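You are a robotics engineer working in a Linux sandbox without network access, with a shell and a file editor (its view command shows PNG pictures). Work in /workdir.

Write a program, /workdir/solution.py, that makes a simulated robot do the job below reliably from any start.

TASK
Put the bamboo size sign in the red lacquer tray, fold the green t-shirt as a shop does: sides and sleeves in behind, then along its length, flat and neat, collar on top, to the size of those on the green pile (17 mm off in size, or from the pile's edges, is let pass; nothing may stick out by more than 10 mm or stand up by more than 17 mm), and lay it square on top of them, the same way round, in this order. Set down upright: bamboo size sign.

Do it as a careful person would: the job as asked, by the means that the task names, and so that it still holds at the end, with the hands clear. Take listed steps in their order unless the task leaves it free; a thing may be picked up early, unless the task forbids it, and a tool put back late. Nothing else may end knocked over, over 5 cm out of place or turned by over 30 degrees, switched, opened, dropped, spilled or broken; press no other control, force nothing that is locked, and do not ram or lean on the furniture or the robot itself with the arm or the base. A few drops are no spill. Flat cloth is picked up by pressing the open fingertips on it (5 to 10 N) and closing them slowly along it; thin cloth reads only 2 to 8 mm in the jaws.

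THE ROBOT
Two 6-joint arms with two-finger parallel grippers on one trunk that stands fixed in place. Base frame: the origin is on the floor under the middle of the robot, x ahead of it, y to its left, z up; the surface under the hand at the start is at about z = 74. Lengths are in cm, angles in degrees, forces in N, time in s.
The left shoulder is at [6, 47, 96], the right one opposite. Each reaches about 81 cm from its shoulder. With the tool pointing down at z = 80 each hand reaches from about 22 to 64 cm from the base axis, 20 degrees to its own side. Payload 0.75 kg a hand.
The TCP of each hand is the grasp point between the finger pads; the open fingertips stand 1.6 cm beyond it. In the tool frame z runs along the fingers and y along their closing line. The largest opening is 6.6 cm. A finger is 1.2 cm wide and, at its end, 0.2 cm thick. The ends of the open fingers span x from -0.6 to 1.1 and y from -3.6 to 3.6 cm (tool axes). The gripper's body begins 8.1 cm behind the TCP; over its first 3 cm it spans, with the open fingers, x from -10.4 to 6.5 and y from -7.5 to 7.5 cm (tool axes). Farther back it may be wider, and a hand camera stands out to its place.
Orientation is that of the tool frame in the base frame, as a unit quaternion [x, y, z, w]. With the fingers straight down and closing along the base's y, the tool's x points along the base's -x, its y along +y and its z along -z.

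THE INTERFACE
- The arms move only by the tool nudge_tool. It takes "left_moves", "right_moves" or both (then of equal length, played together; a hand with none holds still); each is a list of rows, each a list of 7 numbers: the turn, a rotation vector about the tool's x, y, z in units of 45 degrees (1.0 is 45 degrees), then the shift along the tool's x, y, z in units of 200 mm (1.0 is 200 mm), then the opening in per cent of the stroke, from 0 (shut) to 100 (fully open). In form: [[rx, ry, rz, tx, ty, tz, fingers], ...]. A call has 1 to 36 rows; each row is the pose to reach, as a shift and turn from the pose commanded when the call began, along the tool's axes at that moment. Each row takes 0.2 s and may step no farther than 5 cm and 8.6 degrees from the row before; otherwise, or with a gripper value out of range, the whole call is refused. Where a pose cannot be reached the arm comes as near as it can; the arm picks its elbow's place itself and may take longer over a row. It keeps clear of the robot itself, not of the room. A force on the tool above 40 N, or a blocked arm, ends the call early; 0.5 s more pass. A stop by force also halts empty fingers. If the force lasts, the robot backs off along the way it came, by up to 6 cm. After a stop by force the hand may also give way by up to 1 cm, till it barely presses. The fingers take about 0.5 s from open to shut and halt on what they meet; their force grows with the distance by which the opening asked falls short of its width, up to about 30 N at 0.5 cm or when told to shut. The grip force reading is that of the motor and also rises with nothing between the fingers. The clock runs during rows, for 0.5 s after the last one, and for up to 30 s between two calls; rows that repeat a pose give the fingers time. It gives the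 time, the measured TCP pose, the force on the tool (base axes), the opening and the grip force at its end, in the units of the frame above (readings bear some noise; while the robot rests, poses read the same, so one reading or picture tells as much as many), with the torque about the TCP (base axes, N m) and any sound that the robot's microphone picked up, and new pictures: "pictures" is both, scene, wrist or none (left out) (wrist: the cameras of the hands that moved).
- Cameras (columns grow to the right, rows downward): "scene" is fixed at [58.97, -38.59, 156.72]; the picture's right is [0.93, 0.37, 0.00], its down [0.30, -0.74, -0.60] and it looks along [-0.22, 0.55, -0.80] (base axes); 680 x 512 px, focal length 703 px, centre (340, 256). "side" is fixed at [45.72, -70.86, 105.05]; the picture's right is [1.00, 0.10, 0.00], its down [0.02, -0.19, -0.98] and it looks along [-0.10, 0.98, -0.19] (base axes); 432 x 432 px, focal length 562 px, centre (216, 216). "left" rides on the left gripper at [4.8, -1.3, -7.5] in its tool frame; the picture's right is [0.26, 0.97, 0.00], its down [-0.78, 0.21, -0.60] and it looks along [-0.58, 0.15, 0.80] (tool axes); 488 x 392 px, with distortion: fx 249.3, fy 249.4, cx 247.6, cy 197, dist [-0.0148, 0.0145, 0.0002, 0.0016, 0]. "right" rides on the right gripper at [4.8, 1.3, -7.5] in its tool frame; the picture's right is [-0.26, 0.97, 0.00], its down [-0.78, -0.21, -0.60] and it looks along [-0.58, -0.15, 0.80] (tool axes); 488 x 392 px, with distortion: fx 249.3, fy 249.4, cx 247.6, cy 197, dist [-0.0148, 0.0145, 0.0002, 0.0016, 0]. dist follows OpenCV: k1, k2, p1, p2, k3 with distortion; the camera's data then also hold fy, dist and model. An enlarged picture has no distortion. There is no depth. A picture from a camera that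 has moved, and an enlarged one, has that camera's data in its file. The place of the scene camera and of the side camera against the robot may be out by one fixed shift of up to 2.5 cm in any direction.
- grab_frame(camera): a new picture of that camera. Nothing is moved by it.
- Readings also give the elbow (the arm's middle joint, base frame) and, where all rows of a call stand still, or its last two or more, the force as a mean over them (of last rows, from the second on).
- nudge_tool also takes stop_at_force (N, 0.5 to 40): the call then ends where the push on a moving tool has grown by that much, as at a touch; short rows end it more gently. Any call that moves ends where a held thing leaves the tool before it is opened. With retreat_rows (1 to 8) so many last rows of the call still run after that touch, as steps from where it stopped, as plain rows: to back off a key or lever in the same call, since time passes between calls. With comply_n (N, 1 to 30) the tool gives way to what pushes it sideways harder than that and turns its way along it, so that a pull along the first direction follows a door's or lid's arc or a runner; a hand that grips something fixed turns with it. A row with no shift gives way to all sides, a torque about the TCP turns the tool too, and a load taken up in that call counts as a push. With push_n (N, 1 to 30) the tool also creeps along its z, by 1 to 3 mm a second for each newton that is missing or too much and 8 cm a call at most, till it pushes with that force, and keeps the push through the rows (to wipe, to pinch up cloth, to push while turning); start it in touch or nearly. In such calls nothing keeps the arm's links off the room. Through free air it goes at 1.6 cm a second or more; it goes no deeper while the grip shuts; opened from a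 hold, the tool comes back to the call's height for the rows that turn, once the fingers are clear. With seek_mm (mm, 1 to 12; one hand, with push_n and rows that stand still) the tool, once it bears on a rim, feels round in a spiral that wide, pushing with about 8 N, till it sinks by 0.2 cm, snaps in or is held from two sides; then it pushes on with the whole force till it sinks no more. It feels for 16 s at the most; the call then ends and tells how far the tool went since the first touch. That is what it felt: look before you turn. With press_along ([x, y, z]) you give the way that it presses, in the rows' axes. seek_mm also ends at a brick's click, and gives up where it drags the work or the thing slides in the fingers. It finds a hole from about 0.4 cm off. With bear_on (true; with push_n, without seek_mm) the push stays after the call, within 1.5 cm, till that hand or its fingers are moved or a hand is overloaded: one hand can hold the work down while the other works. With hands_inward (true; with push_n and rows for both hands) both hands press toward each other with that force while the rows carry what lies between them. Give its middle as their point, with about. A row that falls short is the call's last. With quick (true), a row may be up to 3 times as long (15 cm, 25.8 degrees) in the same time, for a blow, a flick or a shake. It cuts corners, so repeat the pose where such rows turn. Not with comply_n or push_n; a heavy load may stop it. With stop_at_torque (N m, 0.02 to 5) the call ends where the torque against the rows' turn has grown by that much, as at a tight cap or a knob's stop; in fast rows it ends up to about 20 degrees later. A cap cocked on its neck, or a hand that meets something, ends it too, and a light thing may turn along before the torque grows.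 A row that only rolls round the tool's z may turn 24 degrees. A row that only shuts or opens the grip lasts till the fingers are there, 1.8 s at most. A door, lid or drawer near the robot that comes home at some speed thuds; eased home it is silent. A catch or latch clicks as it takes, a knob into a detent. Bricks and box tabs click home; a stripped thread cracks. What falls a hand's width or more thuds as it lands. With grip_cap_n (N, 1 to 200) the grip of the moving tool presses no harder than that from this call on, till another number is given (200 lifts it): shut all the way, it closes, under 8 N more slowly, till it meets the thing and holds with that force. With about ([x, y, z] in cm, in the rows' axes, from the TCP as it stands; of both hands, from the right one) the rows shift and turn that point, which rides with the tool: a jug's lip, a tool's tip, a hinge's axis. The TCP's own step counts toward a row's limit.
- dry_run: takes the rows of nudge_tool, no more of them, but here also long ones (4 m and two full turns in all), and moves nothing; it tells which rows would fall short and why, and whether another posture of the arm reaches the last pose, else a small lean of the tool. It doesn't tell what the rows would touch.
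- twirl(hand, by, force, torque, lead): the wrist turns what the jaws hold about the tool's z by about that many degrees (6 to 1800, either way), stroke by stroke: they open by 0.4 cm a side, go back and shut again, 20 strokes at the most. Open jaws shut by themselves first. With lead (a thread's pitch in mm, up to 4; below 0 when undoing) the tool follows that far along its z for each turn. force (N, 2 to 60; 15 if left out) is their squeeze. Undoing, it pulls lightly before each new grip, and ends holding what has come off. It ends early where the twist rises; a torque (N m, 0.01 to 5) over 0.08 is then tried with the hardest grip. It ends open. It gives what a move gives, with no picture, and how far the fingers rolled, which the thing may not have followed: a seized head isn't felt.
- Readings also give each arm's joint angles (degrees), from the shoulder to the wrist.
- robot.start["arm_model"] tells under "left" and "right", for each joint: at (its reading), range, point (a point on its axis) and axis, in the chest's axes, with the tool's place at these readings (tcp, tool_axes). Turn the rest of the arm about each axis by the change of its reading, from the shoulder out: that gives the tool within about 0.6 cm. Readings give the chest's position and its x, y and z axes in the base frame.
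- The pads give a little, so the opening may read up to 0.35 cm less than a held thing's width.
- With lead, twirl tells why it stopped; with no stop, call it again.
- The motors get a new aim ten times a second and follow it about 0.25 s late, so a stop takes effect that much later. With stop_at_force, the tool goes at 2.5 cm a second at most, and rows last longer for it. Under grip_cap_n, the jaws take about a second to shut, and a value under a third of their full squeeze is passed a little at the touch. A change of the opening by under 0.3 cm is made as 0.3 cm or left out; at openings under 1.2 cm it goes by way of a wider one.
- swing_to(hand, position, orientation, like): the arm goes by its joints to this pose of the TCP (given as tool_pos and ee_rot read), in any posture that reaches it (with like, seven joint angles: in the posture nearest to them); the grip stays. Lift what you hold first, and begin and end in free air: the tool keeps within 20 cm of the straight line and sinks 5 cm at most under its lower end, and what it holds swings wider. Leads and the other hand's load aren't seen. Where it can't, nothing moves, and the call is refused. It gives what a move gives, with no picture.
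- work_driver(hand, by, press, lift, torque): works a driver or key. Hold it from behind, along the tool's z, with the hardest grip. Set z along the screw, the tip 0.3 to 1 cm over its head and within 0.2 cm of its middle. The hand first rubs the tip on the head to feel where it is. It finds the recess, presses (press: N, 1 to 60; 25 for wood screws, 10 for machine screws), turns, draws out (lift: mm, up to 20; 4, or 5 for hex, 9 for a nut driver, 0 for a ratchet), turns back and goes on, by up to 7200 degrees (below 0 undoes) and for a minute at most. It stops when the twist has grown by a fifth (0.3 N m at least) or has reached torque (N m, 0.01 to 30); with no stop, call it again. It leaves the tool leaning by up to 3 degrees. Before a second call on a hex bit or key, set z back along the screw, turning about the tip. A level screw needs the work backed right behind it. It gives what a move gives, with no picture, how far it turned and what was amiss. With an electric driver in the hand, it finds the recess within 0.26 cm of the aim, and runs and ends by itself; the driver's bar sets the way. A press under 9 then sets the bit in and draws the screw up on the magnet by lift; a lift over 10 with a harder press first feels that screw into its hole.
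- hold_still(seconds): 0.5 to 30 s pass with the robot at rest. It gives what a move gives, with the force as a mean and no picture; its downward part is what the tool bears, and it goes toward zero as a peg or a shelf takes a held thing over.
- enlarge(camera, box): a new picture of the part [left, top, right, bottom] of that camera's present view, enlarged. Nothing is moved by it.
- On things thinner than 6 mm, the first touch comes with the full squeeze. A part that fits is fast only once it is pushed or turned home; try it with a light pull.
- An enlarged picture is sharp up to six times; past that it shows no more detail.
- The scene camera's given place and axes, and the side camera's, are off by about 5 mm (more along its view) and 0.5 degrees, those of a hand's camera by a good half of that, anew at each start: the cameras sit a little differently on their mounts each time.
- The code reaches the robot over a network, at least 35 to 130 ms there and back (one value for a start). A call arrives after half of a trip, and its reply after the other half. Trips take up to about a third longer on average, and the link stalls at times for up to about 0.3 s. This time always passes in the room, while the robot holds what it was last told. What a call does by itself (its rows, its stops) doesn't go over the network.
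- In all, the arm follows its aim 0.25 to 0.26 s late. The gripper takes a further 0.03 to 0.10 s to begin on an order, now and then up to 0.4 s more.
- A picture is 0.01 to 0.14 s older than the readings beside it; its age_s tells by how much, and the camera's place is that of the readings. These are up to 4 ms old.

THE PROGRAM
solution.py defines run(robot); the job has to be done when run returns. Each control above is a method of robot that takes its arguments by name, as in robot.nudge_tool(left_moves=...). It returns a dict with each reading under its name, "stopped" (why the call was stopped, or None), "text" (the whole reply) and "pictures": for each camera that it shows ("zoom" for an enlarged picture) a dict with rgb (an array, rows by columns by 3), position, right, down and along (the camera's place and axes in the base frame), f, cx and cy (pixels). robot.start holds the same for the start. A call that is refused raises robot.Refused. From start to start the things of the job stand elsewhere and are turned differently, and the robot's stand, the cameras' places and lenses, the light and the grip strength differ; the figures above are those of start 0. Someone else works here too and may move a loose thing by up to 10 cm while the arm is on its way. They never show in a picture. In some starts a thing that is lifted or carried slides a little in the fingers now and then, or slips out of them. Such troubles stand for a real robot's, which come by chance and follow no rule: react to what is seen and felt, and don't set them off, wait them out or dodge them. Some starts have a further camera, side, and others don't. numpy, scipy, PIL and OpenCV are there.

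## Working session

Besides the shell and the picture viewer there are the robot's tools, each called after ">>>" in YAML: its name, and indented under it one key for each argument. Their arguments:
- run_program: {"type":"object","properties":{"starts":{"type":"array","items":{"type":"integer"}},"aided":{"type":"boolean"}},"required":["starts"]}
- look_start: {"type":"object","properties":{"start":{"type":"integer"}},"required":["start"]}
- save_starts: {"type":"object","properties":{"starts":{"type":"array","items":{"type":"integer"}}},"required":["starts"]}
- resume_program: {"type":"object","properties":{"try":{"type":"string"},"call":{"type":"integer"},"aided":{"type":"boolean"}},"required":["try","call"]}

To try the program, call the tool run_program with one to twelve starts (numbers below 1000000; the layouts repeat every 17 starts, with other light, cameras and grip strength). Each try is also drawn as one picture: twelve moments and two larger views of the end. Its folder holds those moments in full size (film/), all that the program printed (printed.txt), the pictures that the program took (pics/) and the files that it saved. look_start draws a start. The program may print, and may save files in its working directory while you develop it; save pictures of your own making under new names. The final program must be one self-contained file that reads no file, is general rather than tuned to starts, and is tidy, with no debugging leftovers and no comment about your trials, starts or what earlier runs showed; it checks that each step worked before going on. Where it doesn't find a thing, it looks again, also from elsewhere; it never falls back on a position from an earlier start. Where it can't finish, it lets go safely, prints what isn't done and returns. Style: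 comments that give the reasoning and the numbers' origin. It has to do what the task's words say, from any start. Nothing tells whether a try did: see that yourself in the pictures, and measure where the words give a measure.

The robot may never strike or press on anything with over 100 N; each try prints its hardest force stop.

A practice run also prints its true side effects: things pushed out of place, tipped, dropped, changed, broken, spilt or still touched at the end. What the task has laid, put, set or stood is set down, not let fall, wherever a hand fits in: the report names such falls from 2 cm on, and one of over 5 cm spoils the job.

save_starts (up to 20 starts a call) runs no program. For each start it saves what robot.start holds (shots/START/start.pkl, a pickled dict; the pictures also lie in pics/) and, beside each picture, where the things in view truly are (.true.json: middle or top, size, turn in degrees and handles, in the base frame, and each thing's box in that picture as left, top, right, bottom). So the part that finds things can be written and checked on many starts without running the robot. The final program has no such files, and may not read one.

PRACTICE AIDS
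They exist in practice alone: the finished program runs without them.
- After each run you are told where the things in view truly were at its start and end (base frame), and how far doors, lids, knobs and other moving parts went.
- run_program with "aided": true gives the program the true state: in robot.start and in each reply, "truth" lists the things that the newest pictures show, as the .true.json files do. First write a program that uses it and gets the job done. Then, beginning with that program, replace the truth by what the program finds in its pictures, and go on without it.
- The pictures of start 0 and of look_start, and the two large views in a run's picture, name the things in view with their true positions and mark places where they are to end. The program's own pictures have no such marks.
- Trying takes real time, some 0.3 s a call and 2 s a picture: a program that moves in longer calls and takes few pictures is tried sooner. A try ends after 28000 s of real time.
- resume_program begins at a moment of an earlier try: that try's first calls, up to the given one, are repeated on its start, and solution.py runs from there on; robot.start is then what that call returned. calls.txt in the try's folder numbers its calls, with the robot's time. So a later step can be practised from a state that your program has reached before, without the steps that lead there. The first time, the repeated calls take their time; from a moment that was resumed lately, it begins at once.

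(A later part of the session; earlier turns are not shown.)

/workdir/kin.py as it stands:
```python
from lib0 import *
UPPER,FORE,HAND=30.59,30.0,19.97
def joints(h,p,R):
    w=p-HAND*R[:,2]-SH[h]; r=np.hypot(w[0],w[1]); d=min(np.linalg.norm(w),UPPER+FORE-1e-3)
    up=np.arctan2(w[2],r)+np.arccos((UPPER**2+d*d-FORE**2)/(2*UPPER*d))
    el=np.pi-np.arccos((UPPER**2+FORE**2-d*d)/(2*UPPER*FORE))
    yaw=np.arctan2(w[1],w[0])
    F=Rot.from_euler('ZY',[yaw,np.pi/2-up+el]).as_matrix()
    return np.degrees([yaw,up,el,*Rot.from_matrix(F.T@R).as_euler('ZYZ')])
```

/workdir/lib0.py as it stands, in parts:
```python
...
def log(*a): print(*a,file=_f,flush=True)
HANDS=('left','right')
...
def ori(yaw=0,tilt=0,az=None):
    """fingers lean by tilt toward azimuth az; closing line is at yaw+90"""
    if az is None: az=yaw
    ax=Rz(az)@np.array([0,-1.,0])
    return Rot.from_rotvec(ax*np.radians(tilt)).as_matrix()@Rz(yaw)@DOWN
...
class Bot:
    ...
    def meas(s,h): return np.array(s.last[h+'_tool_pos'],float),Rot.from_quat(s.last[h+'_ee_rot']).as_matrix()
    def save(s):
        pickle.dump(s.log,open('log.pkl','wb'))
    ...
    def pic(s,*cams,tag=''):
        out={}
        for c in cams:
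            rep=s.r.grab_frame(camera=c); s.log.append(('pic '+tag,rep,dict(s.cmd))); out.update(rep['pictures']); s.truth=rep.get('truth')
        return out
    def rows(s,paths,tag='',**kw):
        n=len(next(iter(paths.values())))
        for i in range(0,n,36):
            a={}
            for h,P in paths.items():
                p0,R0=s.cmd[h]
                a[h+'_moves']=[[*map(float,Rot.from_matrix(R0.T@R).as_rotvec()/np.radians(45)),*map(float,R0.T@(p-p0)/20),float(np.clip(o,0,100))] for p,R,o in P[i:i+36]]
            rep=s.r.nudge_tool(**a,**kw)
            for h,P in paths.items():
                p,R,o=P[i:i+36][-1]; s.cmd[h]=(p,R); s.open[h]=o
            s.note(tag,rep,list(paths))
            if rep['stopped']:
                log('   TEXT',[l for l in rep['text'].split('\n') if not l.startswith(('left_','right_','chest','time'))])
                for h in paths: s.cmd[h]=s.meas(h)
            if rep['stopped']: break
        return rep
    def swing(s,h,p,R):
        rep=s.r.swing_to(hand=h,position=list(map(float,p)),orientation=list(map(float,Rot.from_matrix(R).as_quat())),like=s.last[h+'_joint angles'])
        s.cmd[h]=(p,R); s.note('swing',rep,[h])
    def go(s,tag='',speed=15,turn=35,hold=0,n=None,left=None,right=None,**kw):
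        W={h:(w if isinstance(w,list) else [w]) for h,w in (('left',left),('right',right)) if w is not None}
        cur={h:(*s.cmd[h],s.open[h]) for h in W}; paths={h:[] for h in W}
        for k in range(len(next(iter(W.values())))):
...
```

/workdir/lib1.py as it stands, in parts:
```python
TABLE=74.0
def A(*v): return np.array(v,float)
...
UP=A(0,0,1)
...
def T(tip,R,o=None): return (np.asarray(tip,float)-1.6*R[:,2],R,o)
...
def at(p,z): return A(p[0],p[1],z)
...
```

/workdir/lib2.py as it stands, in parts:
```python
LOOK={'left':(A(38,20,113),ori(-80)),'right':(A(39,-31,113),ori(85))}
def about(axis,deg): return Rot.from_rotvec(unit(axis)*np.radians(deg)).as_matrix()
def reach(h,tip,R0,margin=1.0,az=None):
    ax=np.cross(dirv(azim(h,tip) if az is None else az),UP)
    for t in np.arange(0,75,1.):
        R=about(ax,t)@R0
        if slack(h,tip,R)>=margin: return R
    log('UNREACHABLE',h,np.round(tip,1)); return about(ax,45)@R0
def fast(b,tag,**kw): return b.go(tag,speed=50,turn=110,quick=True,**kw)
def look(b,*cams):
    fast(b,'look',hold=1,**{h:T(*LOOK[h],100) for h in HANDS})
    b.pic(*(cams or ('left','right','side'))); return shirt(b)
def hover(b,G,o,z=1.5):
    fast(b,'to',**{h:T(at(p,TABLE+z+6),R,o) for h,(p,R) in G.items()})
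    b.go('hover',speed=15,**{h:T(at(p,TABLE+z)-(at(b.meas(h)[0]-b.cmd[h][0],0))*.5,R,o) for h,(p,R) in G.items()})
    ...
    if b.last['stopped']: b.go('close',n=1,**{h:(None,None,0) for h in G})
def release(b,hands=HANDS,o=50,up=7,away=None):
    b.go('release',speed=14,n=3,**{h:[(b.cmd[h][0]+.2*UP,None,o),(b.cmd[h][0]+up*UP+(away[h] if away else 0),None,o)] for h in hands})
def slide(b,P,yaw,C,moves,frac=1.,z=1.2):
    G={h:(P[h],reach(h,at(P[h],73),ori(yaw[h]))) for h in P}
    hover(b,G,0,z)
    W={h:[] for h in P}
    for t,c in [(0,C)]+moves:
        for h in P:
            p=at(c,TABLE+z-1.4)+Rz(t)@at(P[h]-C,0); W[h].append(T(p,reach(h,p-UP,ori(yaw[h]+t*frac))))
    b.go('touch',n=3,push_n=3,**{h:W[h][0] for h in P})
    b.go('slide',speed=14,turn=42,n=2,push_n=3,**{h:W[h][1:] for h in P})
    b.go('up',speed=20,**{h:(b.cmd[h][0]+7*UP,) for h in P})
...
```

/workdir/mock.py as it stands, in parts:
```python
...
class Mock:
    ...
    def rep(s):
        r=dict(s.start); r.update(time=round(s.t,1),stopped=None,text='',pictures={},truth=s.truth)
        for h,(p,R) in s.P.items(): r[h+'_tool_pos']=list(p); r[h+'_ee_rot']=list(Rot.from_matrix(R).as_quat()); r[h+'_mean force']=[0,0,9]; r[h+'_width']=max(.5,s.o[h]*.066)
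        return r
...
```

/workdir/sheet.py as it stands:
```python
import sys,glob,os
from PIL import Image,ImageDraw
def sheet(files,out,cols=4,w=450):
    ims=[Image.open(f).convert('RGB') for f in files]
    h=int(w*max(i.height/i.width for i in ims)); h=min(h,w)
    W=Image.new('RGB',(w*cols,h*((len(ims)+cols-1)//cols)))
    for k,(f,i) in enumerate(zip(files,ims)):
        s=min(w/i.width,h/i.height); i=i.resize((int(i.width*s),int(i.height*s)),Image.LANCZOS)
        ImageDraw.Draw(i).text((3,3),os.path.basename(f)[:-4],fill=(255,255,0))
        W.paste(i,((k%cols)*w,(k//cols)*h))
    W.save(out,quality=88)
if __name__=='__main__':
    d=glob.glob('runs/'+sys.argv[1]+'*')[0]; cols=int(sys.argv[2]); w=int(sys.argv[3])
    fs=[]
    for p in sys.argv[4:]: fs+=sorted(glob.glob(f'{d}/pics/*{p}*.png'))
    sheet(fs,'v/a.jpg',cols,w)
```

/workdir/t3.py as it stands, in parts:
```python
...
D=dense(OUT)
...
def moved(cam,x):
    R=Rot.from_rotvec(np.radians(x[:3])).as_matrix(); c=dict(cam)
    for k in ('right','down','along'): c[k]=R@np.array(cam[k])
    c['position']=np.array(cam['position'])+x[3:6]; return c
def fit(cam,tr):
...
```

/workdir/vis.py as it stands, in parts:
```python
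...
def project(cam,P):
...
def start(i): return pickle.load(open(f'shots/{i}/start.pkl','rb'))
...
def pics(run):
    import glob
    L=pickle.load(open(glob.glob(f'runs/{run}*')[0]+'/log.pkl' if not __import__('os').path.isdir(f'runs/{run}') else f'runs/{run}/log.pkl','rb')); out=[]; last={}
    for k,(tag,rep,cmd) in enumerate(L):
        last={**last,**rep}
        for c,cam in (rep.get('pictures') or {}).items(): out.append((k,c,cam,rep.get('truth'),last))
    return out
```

```bash
cd /workdir && sed -n '44,52p' runs/007_start39/calls.txt | cut -c1-150; python3 - <<'E'
s=open('lib2.py').read()
a=s.index('def release'); b=s.index('def slide')
s=s[:a]+'''def release(b,hands=HANDS,o=50,up=7,away=None):
    b.go('release',speed=14,**{h:[(None,None,o),(b.cmd[h][0]+up*UP+(away[h] if away else 0),None,o)] for h in hands})
'''+s[b:]
open('lib2.py','w').write(s)
s=open('lib0.py').read()
s=s.replace("            if rep['stopped']: break\n","            if rep['stopped']: break\n            x=[l for l in rep['text'].split('\\n') if l and not l.startswith(('left_','right_','chest','time','left joints','right joints','picture'))]\n            if x: log('   TEXT',x)\n            if 'out of reach' in rep['text']:\n                for h in paths: s.swing(h,*s.meas(h))\n                break\n")
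open('lib0.py','w').write(s)
E
cat > e6.py <<'E'
def clamp(b,h,E,out,yaw,depth=2.8,o=80,t0=6):
    ax=np.cross(UP,out); R=about(ax,t0)@ori(yaw); w=o*.033
    hover(b,{h:(E+(w-depth)*out,R)},o,2.2); b.pic(h)
    b.go('press',n=6,push_n=4,**{h:(b.cmd[h][0]-1.8*UP,)}); b.pic(h)
    b.go('close',n=6,push_n=4,**{h:(b.cmd[h][0]-w*out,None,0)}); b.pic(h)
    if b.last['stopped']: b.go('close',n=1,**{h:(None,None,0)})
    R=about(ax,55)@ori(yaw); p=E-depth*out+4*UP
    b.go('tilt',turn=42,**{h:[T(p,about(ax,25)@ori(yaw)),T(p,R)]}); b.pic(h,'side')
    return at(p,TABLE)
def job(b):
    b.truth=b.r.start.get('truth')
    for h in HANDS: b.swing(h,*T(*LOOK[h])[:2])
    Y=A(0,1,0); X=A(1,0,0)
    P={'left':clamp(b,'left',A(29,6.2,74),Y,-180),'right':clamp(b,'right',A(29,-10.6,74),-Y,180)}
    L=16.5; K=[(.1*L,.3*L,30),(.4*L,.66*L,65),(L,.97*L,90),(1.6*L,.72*L,125),(1.9*L,.4*L,160),(2*L,3.5,180)]
    def pose(h,u,z,r):
        sg=1 if h=='left' else -1; p=P[h]+u*X+z*UP; t=np.interp(z,[3,8],[55,75])
        R=ori(-90*sg,t); R=about(R[:,2],-sg*(r-90))@R
        return T(p,reach(h,p,R))
    b.go('half',speed=10,turn=42,**{h:[pose(h,*k) for k in K[:3]] for h in P}); b.pic('side','scene')
    b.go('half',speed=10,turn=42,**{h:[pose(h,*k) for k in K[3:]] for h in P}); b.pic('side','scene')
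    release(b,o=35,up=1.5,away={'left':6*Y,'right':-6*Y})
    fast(b,'up',**{h:(b.cmd[h][0]+10*UP,) for h in P})
    look(b,'right','side','scene')
E
cat lib0.py lib1.py lib2.py e6.py > solution.py; python3 mock.py 007_start39 49
```

```text
44 63.6 s nudge_tool
45 64.5 s nudge_tool
46 66.3 s nudge_tool
47 66.3 s grab_frame
48 66.4 s grab_frame
49 66.5 s grab_frame
50 68.2 s nudge_tool
51 69.4 s nudge_tool
52 70.9 s nudge_tool
UNREACHABLE left [60.4  3.4 80.6]
UNREACHABLE left [62.   3.4 77.5]
UNREACHABLE right [60.4 -7.8 80.6]
UNREACHABLE right [62.  -7.8 77.5]
ok, sim time 29
```

>>> resume_program:
  try: "007_start39"
  call: 49
  aided: true

```text
start 39: the program ran to its end; ended at 99 s after 40 calls; force stops 0; side effects: none; picture: runs/008_start39/film.png
truly, at the start (base frame, cm): bamboo size sign middle [32.7, 32.5, 80.9], turned -82.0 degrees; red lacquer tray top [59.1, 37.2, 74.5], turned -91.0 degrees; green t-shirt middle [48.6, -7.7, 74.2], its own corners (two of the hem, then the upper outer ends) [[27.1, 11.1, 74.2], [24.0, -22.1, 74.2], [57.7, -33.8, 74.3], [62.4, 16.4, 74.3]], the middle of its top edge [68.8, -9.5, 74.2], 100% lying open; folded green t-shirt middle [33.0, 32.9, 77.1], turned -86.0 degrees; folded green t-shirt middle [34.4, 32.4, 75.0], turned -88.0 degrees; lacquer tray middle [59.1, 37.2, 74.6], turned -91.0 degrees; tea towel middle [37.4, 58.1, 75.4], its own corners [[40.0, 56.5, 74.1], [45.5, 52.7, 74.1], [32.6, 50.9, 74.1], [26.9, 67.8, 74.7]], 37% lying open
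truly, at the end (base frame, cm): bamboo size sign middle [32.7, 32.5, 80.9], turned -82.0 degrees; red lacquer tray top [59.1, 37.2, 74.5], turned -91.0 degrees; green t-shirt middle [54.1, -2.9, 75.5], its own corners (two of the hem, then the upper outer ends) [[65.2, -2.0, 74.9], [64.1, -6.3, 75.2], [54.9, -2.3, 74.5], [57.6, -9.1, 76.1]], the middle of its top edge [62.5, -1.8, 74.8], 26% lying open; folded green t-shirt middle [33.0, 32.9, 77.1], turned -86.0 degrees; folded green t-shirt middle [34.4, 32.4, 75.0], turned -88.0 degrees
```

```bash
cd /workdir; cut -c1-170 runs/008_start39/log.txt; python3 sheet.py 008 6 330 left right side scene
```

```text
[1] swing t=67.3 stop=None
    l p=[ 37.88  19.89 113.88] d=[-0.12 -0.11 -0.72] dr=[0.9 1.1 0.2] F=[-7.3, 4.4, -6.7] w=6.59 g=0.1
[2] swing t=68.2 stop=None
    r p=[ 38.9  -31.05 113.93] d=[-0.1  -0.05 -0.67] dr=[-0.5  1.1 -0.1] F=[-6.2, -3.5, -5.8] w=6.59 g=0.0
[3] to t=70.2 stop=None
    l p=[29.14  6.29 83.23] d=[ 0.14  0.08 -0.56] dr=[0.6 0.4 0.2] F=[0.3, 0.5, 1.8] w=5.23 g=0.1
[4] hover t=71.4 stop=None
    l p=[29.09  6.45 77.4 ] d=[ 0.16  0.28 -0.39] dr=[0.7 0.4 0.4] F=[0.6, -1.1, 2.1] w=5.23 g=0.1
[6] press t=73.2 stop=None
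    l p=[29.07  6.4  75.94] d=[ 0.14  0.23 -0.05] dr=[0.6 0.1 0.5] F=[-3.2, 5.5, 20.6] w=5.34 g=2.1
[8] close t=75.0 stop=None
    l p=[29.24  4.27 76.09] d=[0.31 0.74 0.1 ] dr=[0.7 0.4 0.4] F=[-3.0, 8.0, 7.1] w=0.35 g=21.3
[10] tilt t=76.6 stop=None
    l p=[28.57  4.54 78.35] d=[-0.43 -0.17 -0.57] dr=[23.4  0.9 -0.5] F=[3.8, -6.2, -3.8] w=0.35 g=21.5
   TEXT ['left hand out of reach, approached as far as the arm can: row 5 (row 5: joint 6 at its end (1 is at the shoulder); short by 0.3 cm and 7.0 degrees)']
[11] swing t=77.5 stop=None
    l p=[28.46  4.73 78.01] d=[-0.11  0.19 -0.34] dr=[0.5 0.3 0. ] F=[0.0, -1.0, 2.5] w=0.35 g=21.8
[14] to t=79.2 stop=None
    r p=[ 28.92 -11.1   83.42] d=[-0.08 -0.49 -0.37] dr=[-1.   0.5 -0.7] F=[-2.2, -2.2, 1.0] w=5.3 g=0.0
[15] hover t=80.3 stop=None
    r p=[ 29.15 -10.72  77.51] d=[ 0.11 -0.36 -0.28] dr=[-0.5  0.2 -0.8] F=[0.6, 2.0, 2.5] w=5.3 g=0.2
[17] press t=82.2 stop=None
    r p=[ 29.11 -10.63  75.74] d=[ 0.07 -0.27 -0.25] dr=[-0.5  0.2 -0.8] F=[-4.4, -6.8, 21.6] w=5.38 g=2.1
[19] close t=84.0 stop=None
    r p=[29.12 -8.46 75.78] d=[ 0.08 -0.74 -0.21] dr=[-0.4  0.  -0.2] F=[-2.3, -7.6, 7.1] w=0.43 g=26.4
[21] tilt t=85.4 stop=None
    r p=[28.53 -8.9  78.16] d=[-0.47  0.21 -0.76] dr=[-27.2   1.1   0.4] F=[3.0, 6.0, -4.0] w=0.39 g=25.9
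   TEXT ['right hand out of reach, approached as far as the arm can: row 4 (row 4: joint 6 at its end (1 is at the shoulder); short by 0.2 cm and 3.0 degrees)']
[22] swing t=86.2 stop=None
    r p=[28.5  -9.08 77.87] d=[-0.03 -0.18 -0.29] dr=[-0.4 -0.1 -0.2] F=[0.2, 0.9, 3.0] w=0.39 g=26.1
[25] half t=87.0 stop=None
    l p=[28.31  4.74 77.87] d=[-17.19  -0.21 -12.55] dr=[ 33.3 -71.4 -55.2] F=[-1.0, 1.4, 2.9] w=0.35 g=21.3
    r p=[28.3  -8.93 77.94] d=[-17.2    0.42 -12.48] dr=[-36.  -69.2  56.7] F=[-0.7, 2.9, 3.6] w=0.39 g=26.3
   TEXT ['left hand out of reach, approached as far as the arm can: row 1 (row 1: joint 6 at its end (1 is at the shoulder); short by 0.3 cm and 6.0 degrees)', 'right han
[26] swing t=87.8 stop=None
    l p=[28.24  4.87 77.52] d=[-0.07  0.13 -0.35] dr=[ 0.4  0.1 -0.4] F=[-0.1, 0.3, 1.3] w=0.35 g=21.4
[27] swing t=88.6 stop=None
    r p=[28.25 -9.03 77.64] d=[-0.05 -0.1  -0.29] dr=[-0.2  0.1 -0.1] F=[1.4, -0.9, 1.6] w=0.39 g=25.3
UNREACHABLE left [60.4  3.4 80.6]
UNREACHABLE left [62.   3.4 77.5]
UNREACHABLE right [60.4 -7.8 80.6]
UNREACHABLE right [62.  -7.8 77.5]
[30] half t=93.0 stop=None
    l p=[56.94  5.02 82.11] d=[-4.76  0.05  4.58] dr=[  5.1 -19.  -10.2] F=[-9.7, 4.1, 4.9] w=0.35 g=21.7
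    r p=[57.7  -9.42 81.24] d=[-3.98 -0.05  3.67] dr=[ -1.7 -18.2   9.9] F=[-9.7, -3.5, 4.8] w=0.39 g=25.4
   TEXT ['left hand out of reach, approached as far as the arm can: row 19 (row 19: joint 2 at its end (1 is at the shoulder); short by 2.2 cm and 7.0 degrees)', 'right h
[31] swing t=93.8 stop=None
    l p=[56.6   5.2  81.23] d=[-0.34  0.18 -0.88] dr=[0.7 0.7 0. ] F=[2.6, -1.7, 0.4] w=0.35 g=21.2
[32] swing t=94.6 stop=None
    r p=[57.49 -9.53 80.7 ] d=[-0.24 -0.11 -0.58] dr=[-0.4  0.4 -0. ] F=[1.3, 0.1, 1.8] w=0.39 g=25.9
[35] release t=96.3 stop=None
    l p=[56.3  11.17 81.31] d=[-0.64  0.15 -2.3 ] dr=[1.1 2.3 0.1] F=[8.5, -3.3, -5.7] w=2.34 g=0.0
    r p=[ 57.14 -15.52  80.59] d=[-0.59 -0.1  -2.19] dr=[-0.9  2.3 -0. ] F=[9.0, 1.8, -6.3] w=2.3 g=0.0
[36] up t=97.1 stop=None
    l p=[56.72 11.04 91.64] d=[-0.22  0.02 -1.97] dr=[0.6 1.3 0.1] F=[6.9, -2.2, -2.6] w=2.34 g=0.2
    r p=[ 57.52 -15.39  90.85] d=[-0.21  0.03 -1.93] dr=[-0.5  1.5  0. ] F=[8.2, 1.2, -2.9] w=2.3 g=0.0
[37] look t=98.8 stop=None
    l p=[ 38.06  19.72 113.46] d=[ 0.06 -0.28 -1.14] dr=[ 1.3  1.9 -0.1] F=[-2.3, 2.7, -5.2] w=6.59 g=0.1
    r p=[ 39.13 -30.83 113.36] d=[ 0.13  0.17 -1.24] dr=[-1.   2.1 -0.7] F=[-0.6, -1.7, -4.2] w=6.59 g=0.0
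SHIRT {'own_corners': [[65.2, -2.0, 74.9], [64.1, -6.3, 75.2], [54.9, -2.3, 74.5], [57.6, -9.1, 76.1]], 'neck': [62.5, -1.8, 74.8], 'top_z': 78.4, 'lies_open': 0.26}
```

View /workdir/v/a.jpg

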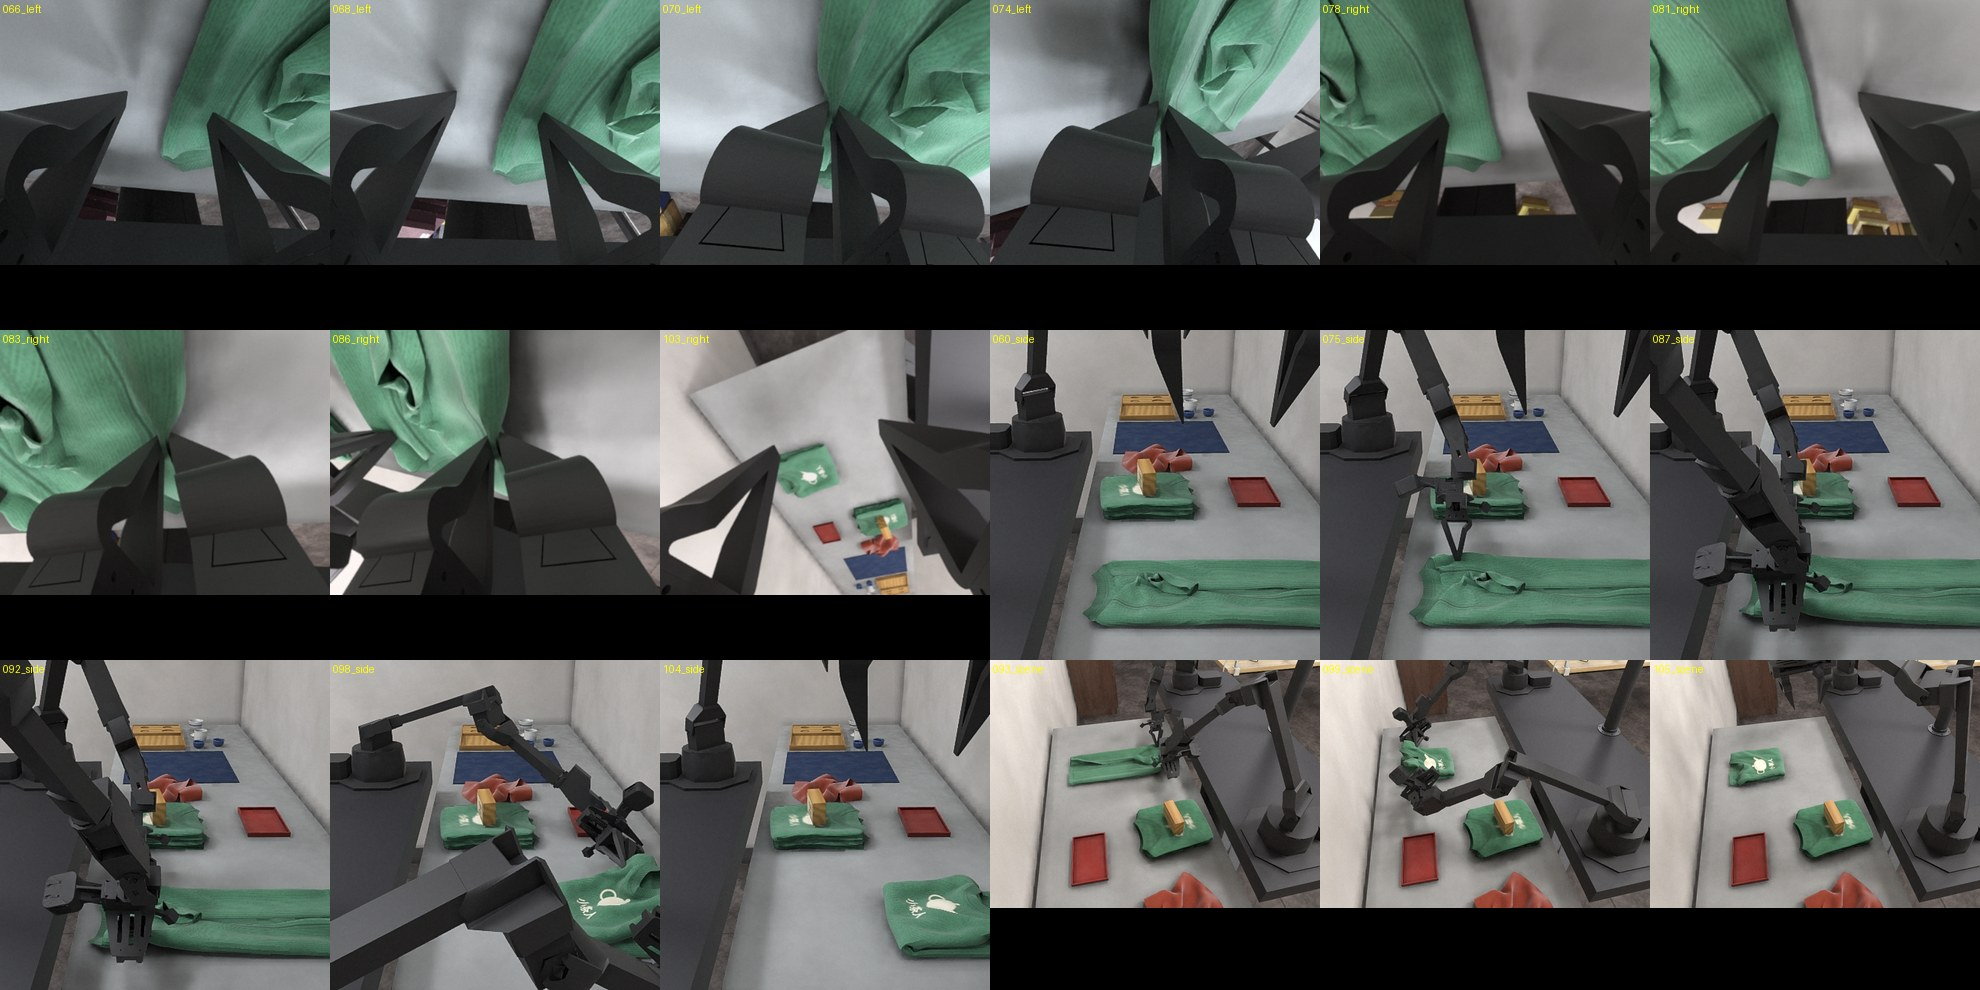

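```bash
cd /workdir && python3 - <<'E'
import pickle,json,numpy as np
from kin import *
L=pickle.load(open('runs/008_start39/log.pkl','rb'))
s=pickle.load(open('shots/0/start.pkl','rb'))
for h in ('left','right'):
    m=s['arm_model'][h]
    for k,v in m.items():
        if k=='joints':
            for j in v: print(j)
        else: print(k,v)
for k in (4,8,10,19,21,30):
    r=L[k][1]
    for h in ('left','right'):
        if h+'_tool_pos' in r: print(k,h,r[h+'_joint angles'],joints(h,np.array(r[h+'_tool_pos']),Rot.from_quat(r[h+'_ee_rot']).as_matrix()).round(1))
print(L[0][1].keys())
for i in (0,1,8,10,13): 
    s=pickle.load(open(f'shots/{i}/start.pkl','rb')); print(s['chest position'],[j['point'] for j in s['arm_model']['left']['joints'][:2]] if 'joints' in s['arm_model']['left'] else '',s['left_tool_pos'],s['right_tool_pos'])
E
```

```text
at [27.57, -5.85, 0.0, 110.79, -0.07, 76.19, 27.41]
range [[-175.0, 175.0], [-104.0, 70.0], [0.0, 0.0], [2.0, 178.0], [-175.0, 175.0], [-105.0, 126.0], [-175.0, 175.0]]
point [[6.0, 47.0, -4.8], [6.0, 47.0, 0.0], [6.0, 47.0, 0.0], [8.54, 45.67, 30.45], [25.67, 36.73, 25.29], [34.24, 32.26, 22.72], [34.06, 32.37, 12.24]]
axis [[0.0, 0.0, -1.0], [0.4628, 0.8865, 0.0], [0.0, 0.0, 0.0], [0.4628, 0.8865, 0.0], [-0.8565, 0.4472, 0.2578], [0.4631, 0.8863, 0.0012], [0.017, -0.0102, 0.9998]]
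slides [False, False, False, False, False, False, False]
tcp [33.9, 32.46, 2.75]
tool_axes [[-0.9999, 0.0021, 0.0162], [0.0023, 0.9999, 0.0101], [-0.0162, 0.0102, -0.9998]]
at [62.11, 27.25, 0.0, 52.16, 0.03, 101.91, 61.73]
range [[-175.0, 175.0], [-104.0, 70.0], [0.0, 0.0], [2.0, 178.0], [-175.0, 175.0], [-105.0, 126.0], [-175.0, 175.0]]
point [[6.0, -47.0, -4.81], [6.0, -47.0, 0.0], [6.0, -47.0, 0.0], [14.9, -30.18, 23.94], [24.1, -12.8, 27.62], [28.7, -4.11, 29.45], [28.58, -4.33, 18.98]]
axis [[0.0, 0.0, 1.0], [-0.8839, 0.4678, 0.0], [0.0, 0.0, 0.0], [-0.8839, 0.4678, 0.0], [0.4598, 0.8688, 0.1837], [-0.8839, 0.4677, 0.0004], [-0.0112, -0.0202, -0.9997]]
slides [False, False, False, False, False, False, False]
tcp [28.48, -4.52, 9.48]
tool_axes [[-0.9999, -0.0058, 0.0105], [-0.006, 0.9998, -0.0202], [-0.0104, -0.0202, -0.9997]]
4 left [59.1, 35.8, 0.0, 94.9, 4.1, 44.9, -123.2] [-59.1  43.   83.6  -4.2  45.  123.3]
4 right [25.9, 4.3, 0.0, 69.3, -0.2, 107.5, -59.1] [ 2.590e+01  7.440e+01  5.790e+01 -1.000e-01  1.076e+02 -5.900e+01]
8 left [60.3, 40.2, 0.0, 89.3, 3.9, 46.0, -122.0] [-60.3  38.5  78.   -4.   46.2 121.9]
8 right [25.9, 4.4, 0.0, 69.1, -0.2, 107.5, -59.1] [ 25.9  74.4  58.   -0.2 107.5 -59. ]
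10 left [54.4, 30.9, 0.0, 110.2, 56.4, 22.5, -175.6] [-54.4  47.9  99.  -56.4  22.5 175.5]
10 right [25.9, 4.4, 0.0, 69.1, -0.2, 107.5, -59.1] [ 2.590e+01  7.440e+01  5.790e+01 -1.000e-01  1.075e+02 -5.910e+01]
19 left [54.4, 31.3, 0.0, 110.4, 56.3, 22.5, -175.4] [-54.3  47.4  99.1 -56.2  22.6 175.2]
19 right [57.7, 35.3, 0.0, 100.1, 4.6, 40.0, -125.5] [  57.7   43.4   88.8    4.7   39.9 -125.5]
21 left [54.4, 31.3, 0.0, 110.4, 56.3, 22.5, -175.4] [-54.4  47.4  99.2 -56.2  22.6 175.3]
21 right [51.5, 27.1, 0.0, 116.5, 51.6, 22.7, -174.2] [  51.5   51.6  105.2   51.7   22.9 -174.3]
30 left [23.6, 70.5, 0.0, 53.5, 100.6, 67.0, -88.6] [ -23.6    8.3   42.4 -100.8   67.    88.7]
30 right [19.1, 70.3, 0.0, 57.9, 101.9, 71.9, -93.5] [ 19.1   8.4  46.6 102.   71.9 -93.3]
dict_keys(['stopped', 'text', 'time', 'left_tool_pos', 'left_ee_rot', 'left_force', 'left_torque', 'left_width', 'left_gripper_force', 'left_joint angles', 'left_elbow', 'right_tool_pos', 'right_ee_rot', 'right_force', 'right_torque', 'right_width', 'right_gripper_force', 'right_joint angles', 'right_elbow', 'chest position', 'chest axes', 'taken', 'truth', 'pictures', 'arm_model'])
[-0.0, -0.0, 95.99]  [33.9, 32.46, 98.76] [28.49, -4.52, 105.49]
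[0.02, -0.0, 95.99]  [44.93, 37.47, 105.03] [28.5, -3.92, 103.54]
[0.0, 0.01, 95.98]  [34.52, 33.68, 97.63] [49.82, -47.02, 96.9]
[0.01, -0.01, 96.0]  [39.08, 25.89, 102.65] [34.64, -5.81, 97.31]
[-0.02, -0.01, 95.99]  [41.62, 29.14, 96.89] [34.48, -6.91, 100.35]
```

```bash
cd /workdir && python3 - <<'E'
from t3 import *
ims=[]
for i in (0,39,44,29):
    for k,c,cam,tr,last in pics(f'007_start{i}'):
        if k not in (2,3): continue
        x,r,n=fit(cam,tr); print(i,c,x.round(2),r,n,cam['f'],cam['cx'],cam['cy'],cam['dist'],cam['right'],cam['along'])
        t=[t for t in tr if t['name']=='green t-shirt'][0]; cc=np.array(t['own_corners'])
        O=(cc[0]+cc[1])/2; a=np.array(t['neck'])-O; a[2]=0; a/=np.linalg.norm(a); l=np.cross([0,0,1],a)
        W=O+D[:,:1]*a+D[:,1:]*l; W[:,2]=74.25
        im=cam['rgb'].copy()
        for u,v in project(moved(cam,x),W[::15]): cv2.circle(im,(int(u),int(v)),0,(255,0,0),-1)
        ims.append(im)
Image.fromarray(np.vstack([np.hstack(ims[:4]),np.hstack(ims[4:])])).save('v/a.png')
E
```

```text
0 left [ 0.5  -0.66  0.99 -0.55 -0.52  1.16] 0.5442379140936403 273 249.3 247.6 197.0 [-0.0148  0.0145  0.0002  0.0016  0.    ] [0.9046 0.4263 0.0026] [ 0.2544 -0.5348 -0.8057]
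0 right [-1.73  0.34  2.38  0.64  0.73  1.83] 0.5008459749371134 280 249.3 247.6 197.0 [-0.0148  0.0145  0.0002  0.0016  0.    ] [-0.9394  0.3421  0.0236] [ 0.1845  0.5621 -0.8063]
39 left [ 1.76 -0.17 -1.26 -0.06 -0.57  1.36] 0.48377843017432315 241 249.3 247.6 197.0 [-0.0148  0.0145  0.0002  0.0016  0.    ] [ 0.9042  0.4271 -0.001 ] [ 0.2531 -0.5376 -0.8043]
39 right [-0.21  1.22  3.72  1.46  0.2   1.81] 0.493107338379928 295 249.3 247.6 197.0 [-0.0148  0.0145  0.0002  0.0016  0.    ] [-0.9379  0.3469  0.0128] [ 0.1997  0.5694 -0.7974]
44 left [ 0.16  0.66 -2.91  0.13 -0.68  1.92] 0.3680082783211254 246 249.3 247.6 197.0 [-0.0148  0.0145  0.0002  0.0016  0.    ] [0.9063 0.4225 0.0044] [ 0.2531 -0.5346 -0.8064]
44 right [-2.68 -0.75  2.74  1.11  1.29  1.67] 0.6740680937524759 356 249.3 247.6 197.0 [-0.0148  0.0145  0.0002  0.0016  0.    ] [-0.9388  0.344   0.0163] [ 0.1925  0.5635 -0.8034]
29 left [-0.13  0.13  2.31  0.41 -1.16  1.03] 0.3308371828888371 236 249.3 247.6 197.0 [-0.0148  0.0145  0.0002  0.0016  0.    ] [ 0.9072  0.4208 -0.0011] [ 0.2504 -0.5418 -0.8024]
29 right [-4.18  0.61  0.77  1.27  1.02  1.7 ] 0.6637295367566795 295 249.3 247.6 197.0 [-0.0148  0.0145  0.0002  0.0016  0.    ] [-0.9387  0.3444  0.0178] [ 0.1913  0.5631 -0.804 ]
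```

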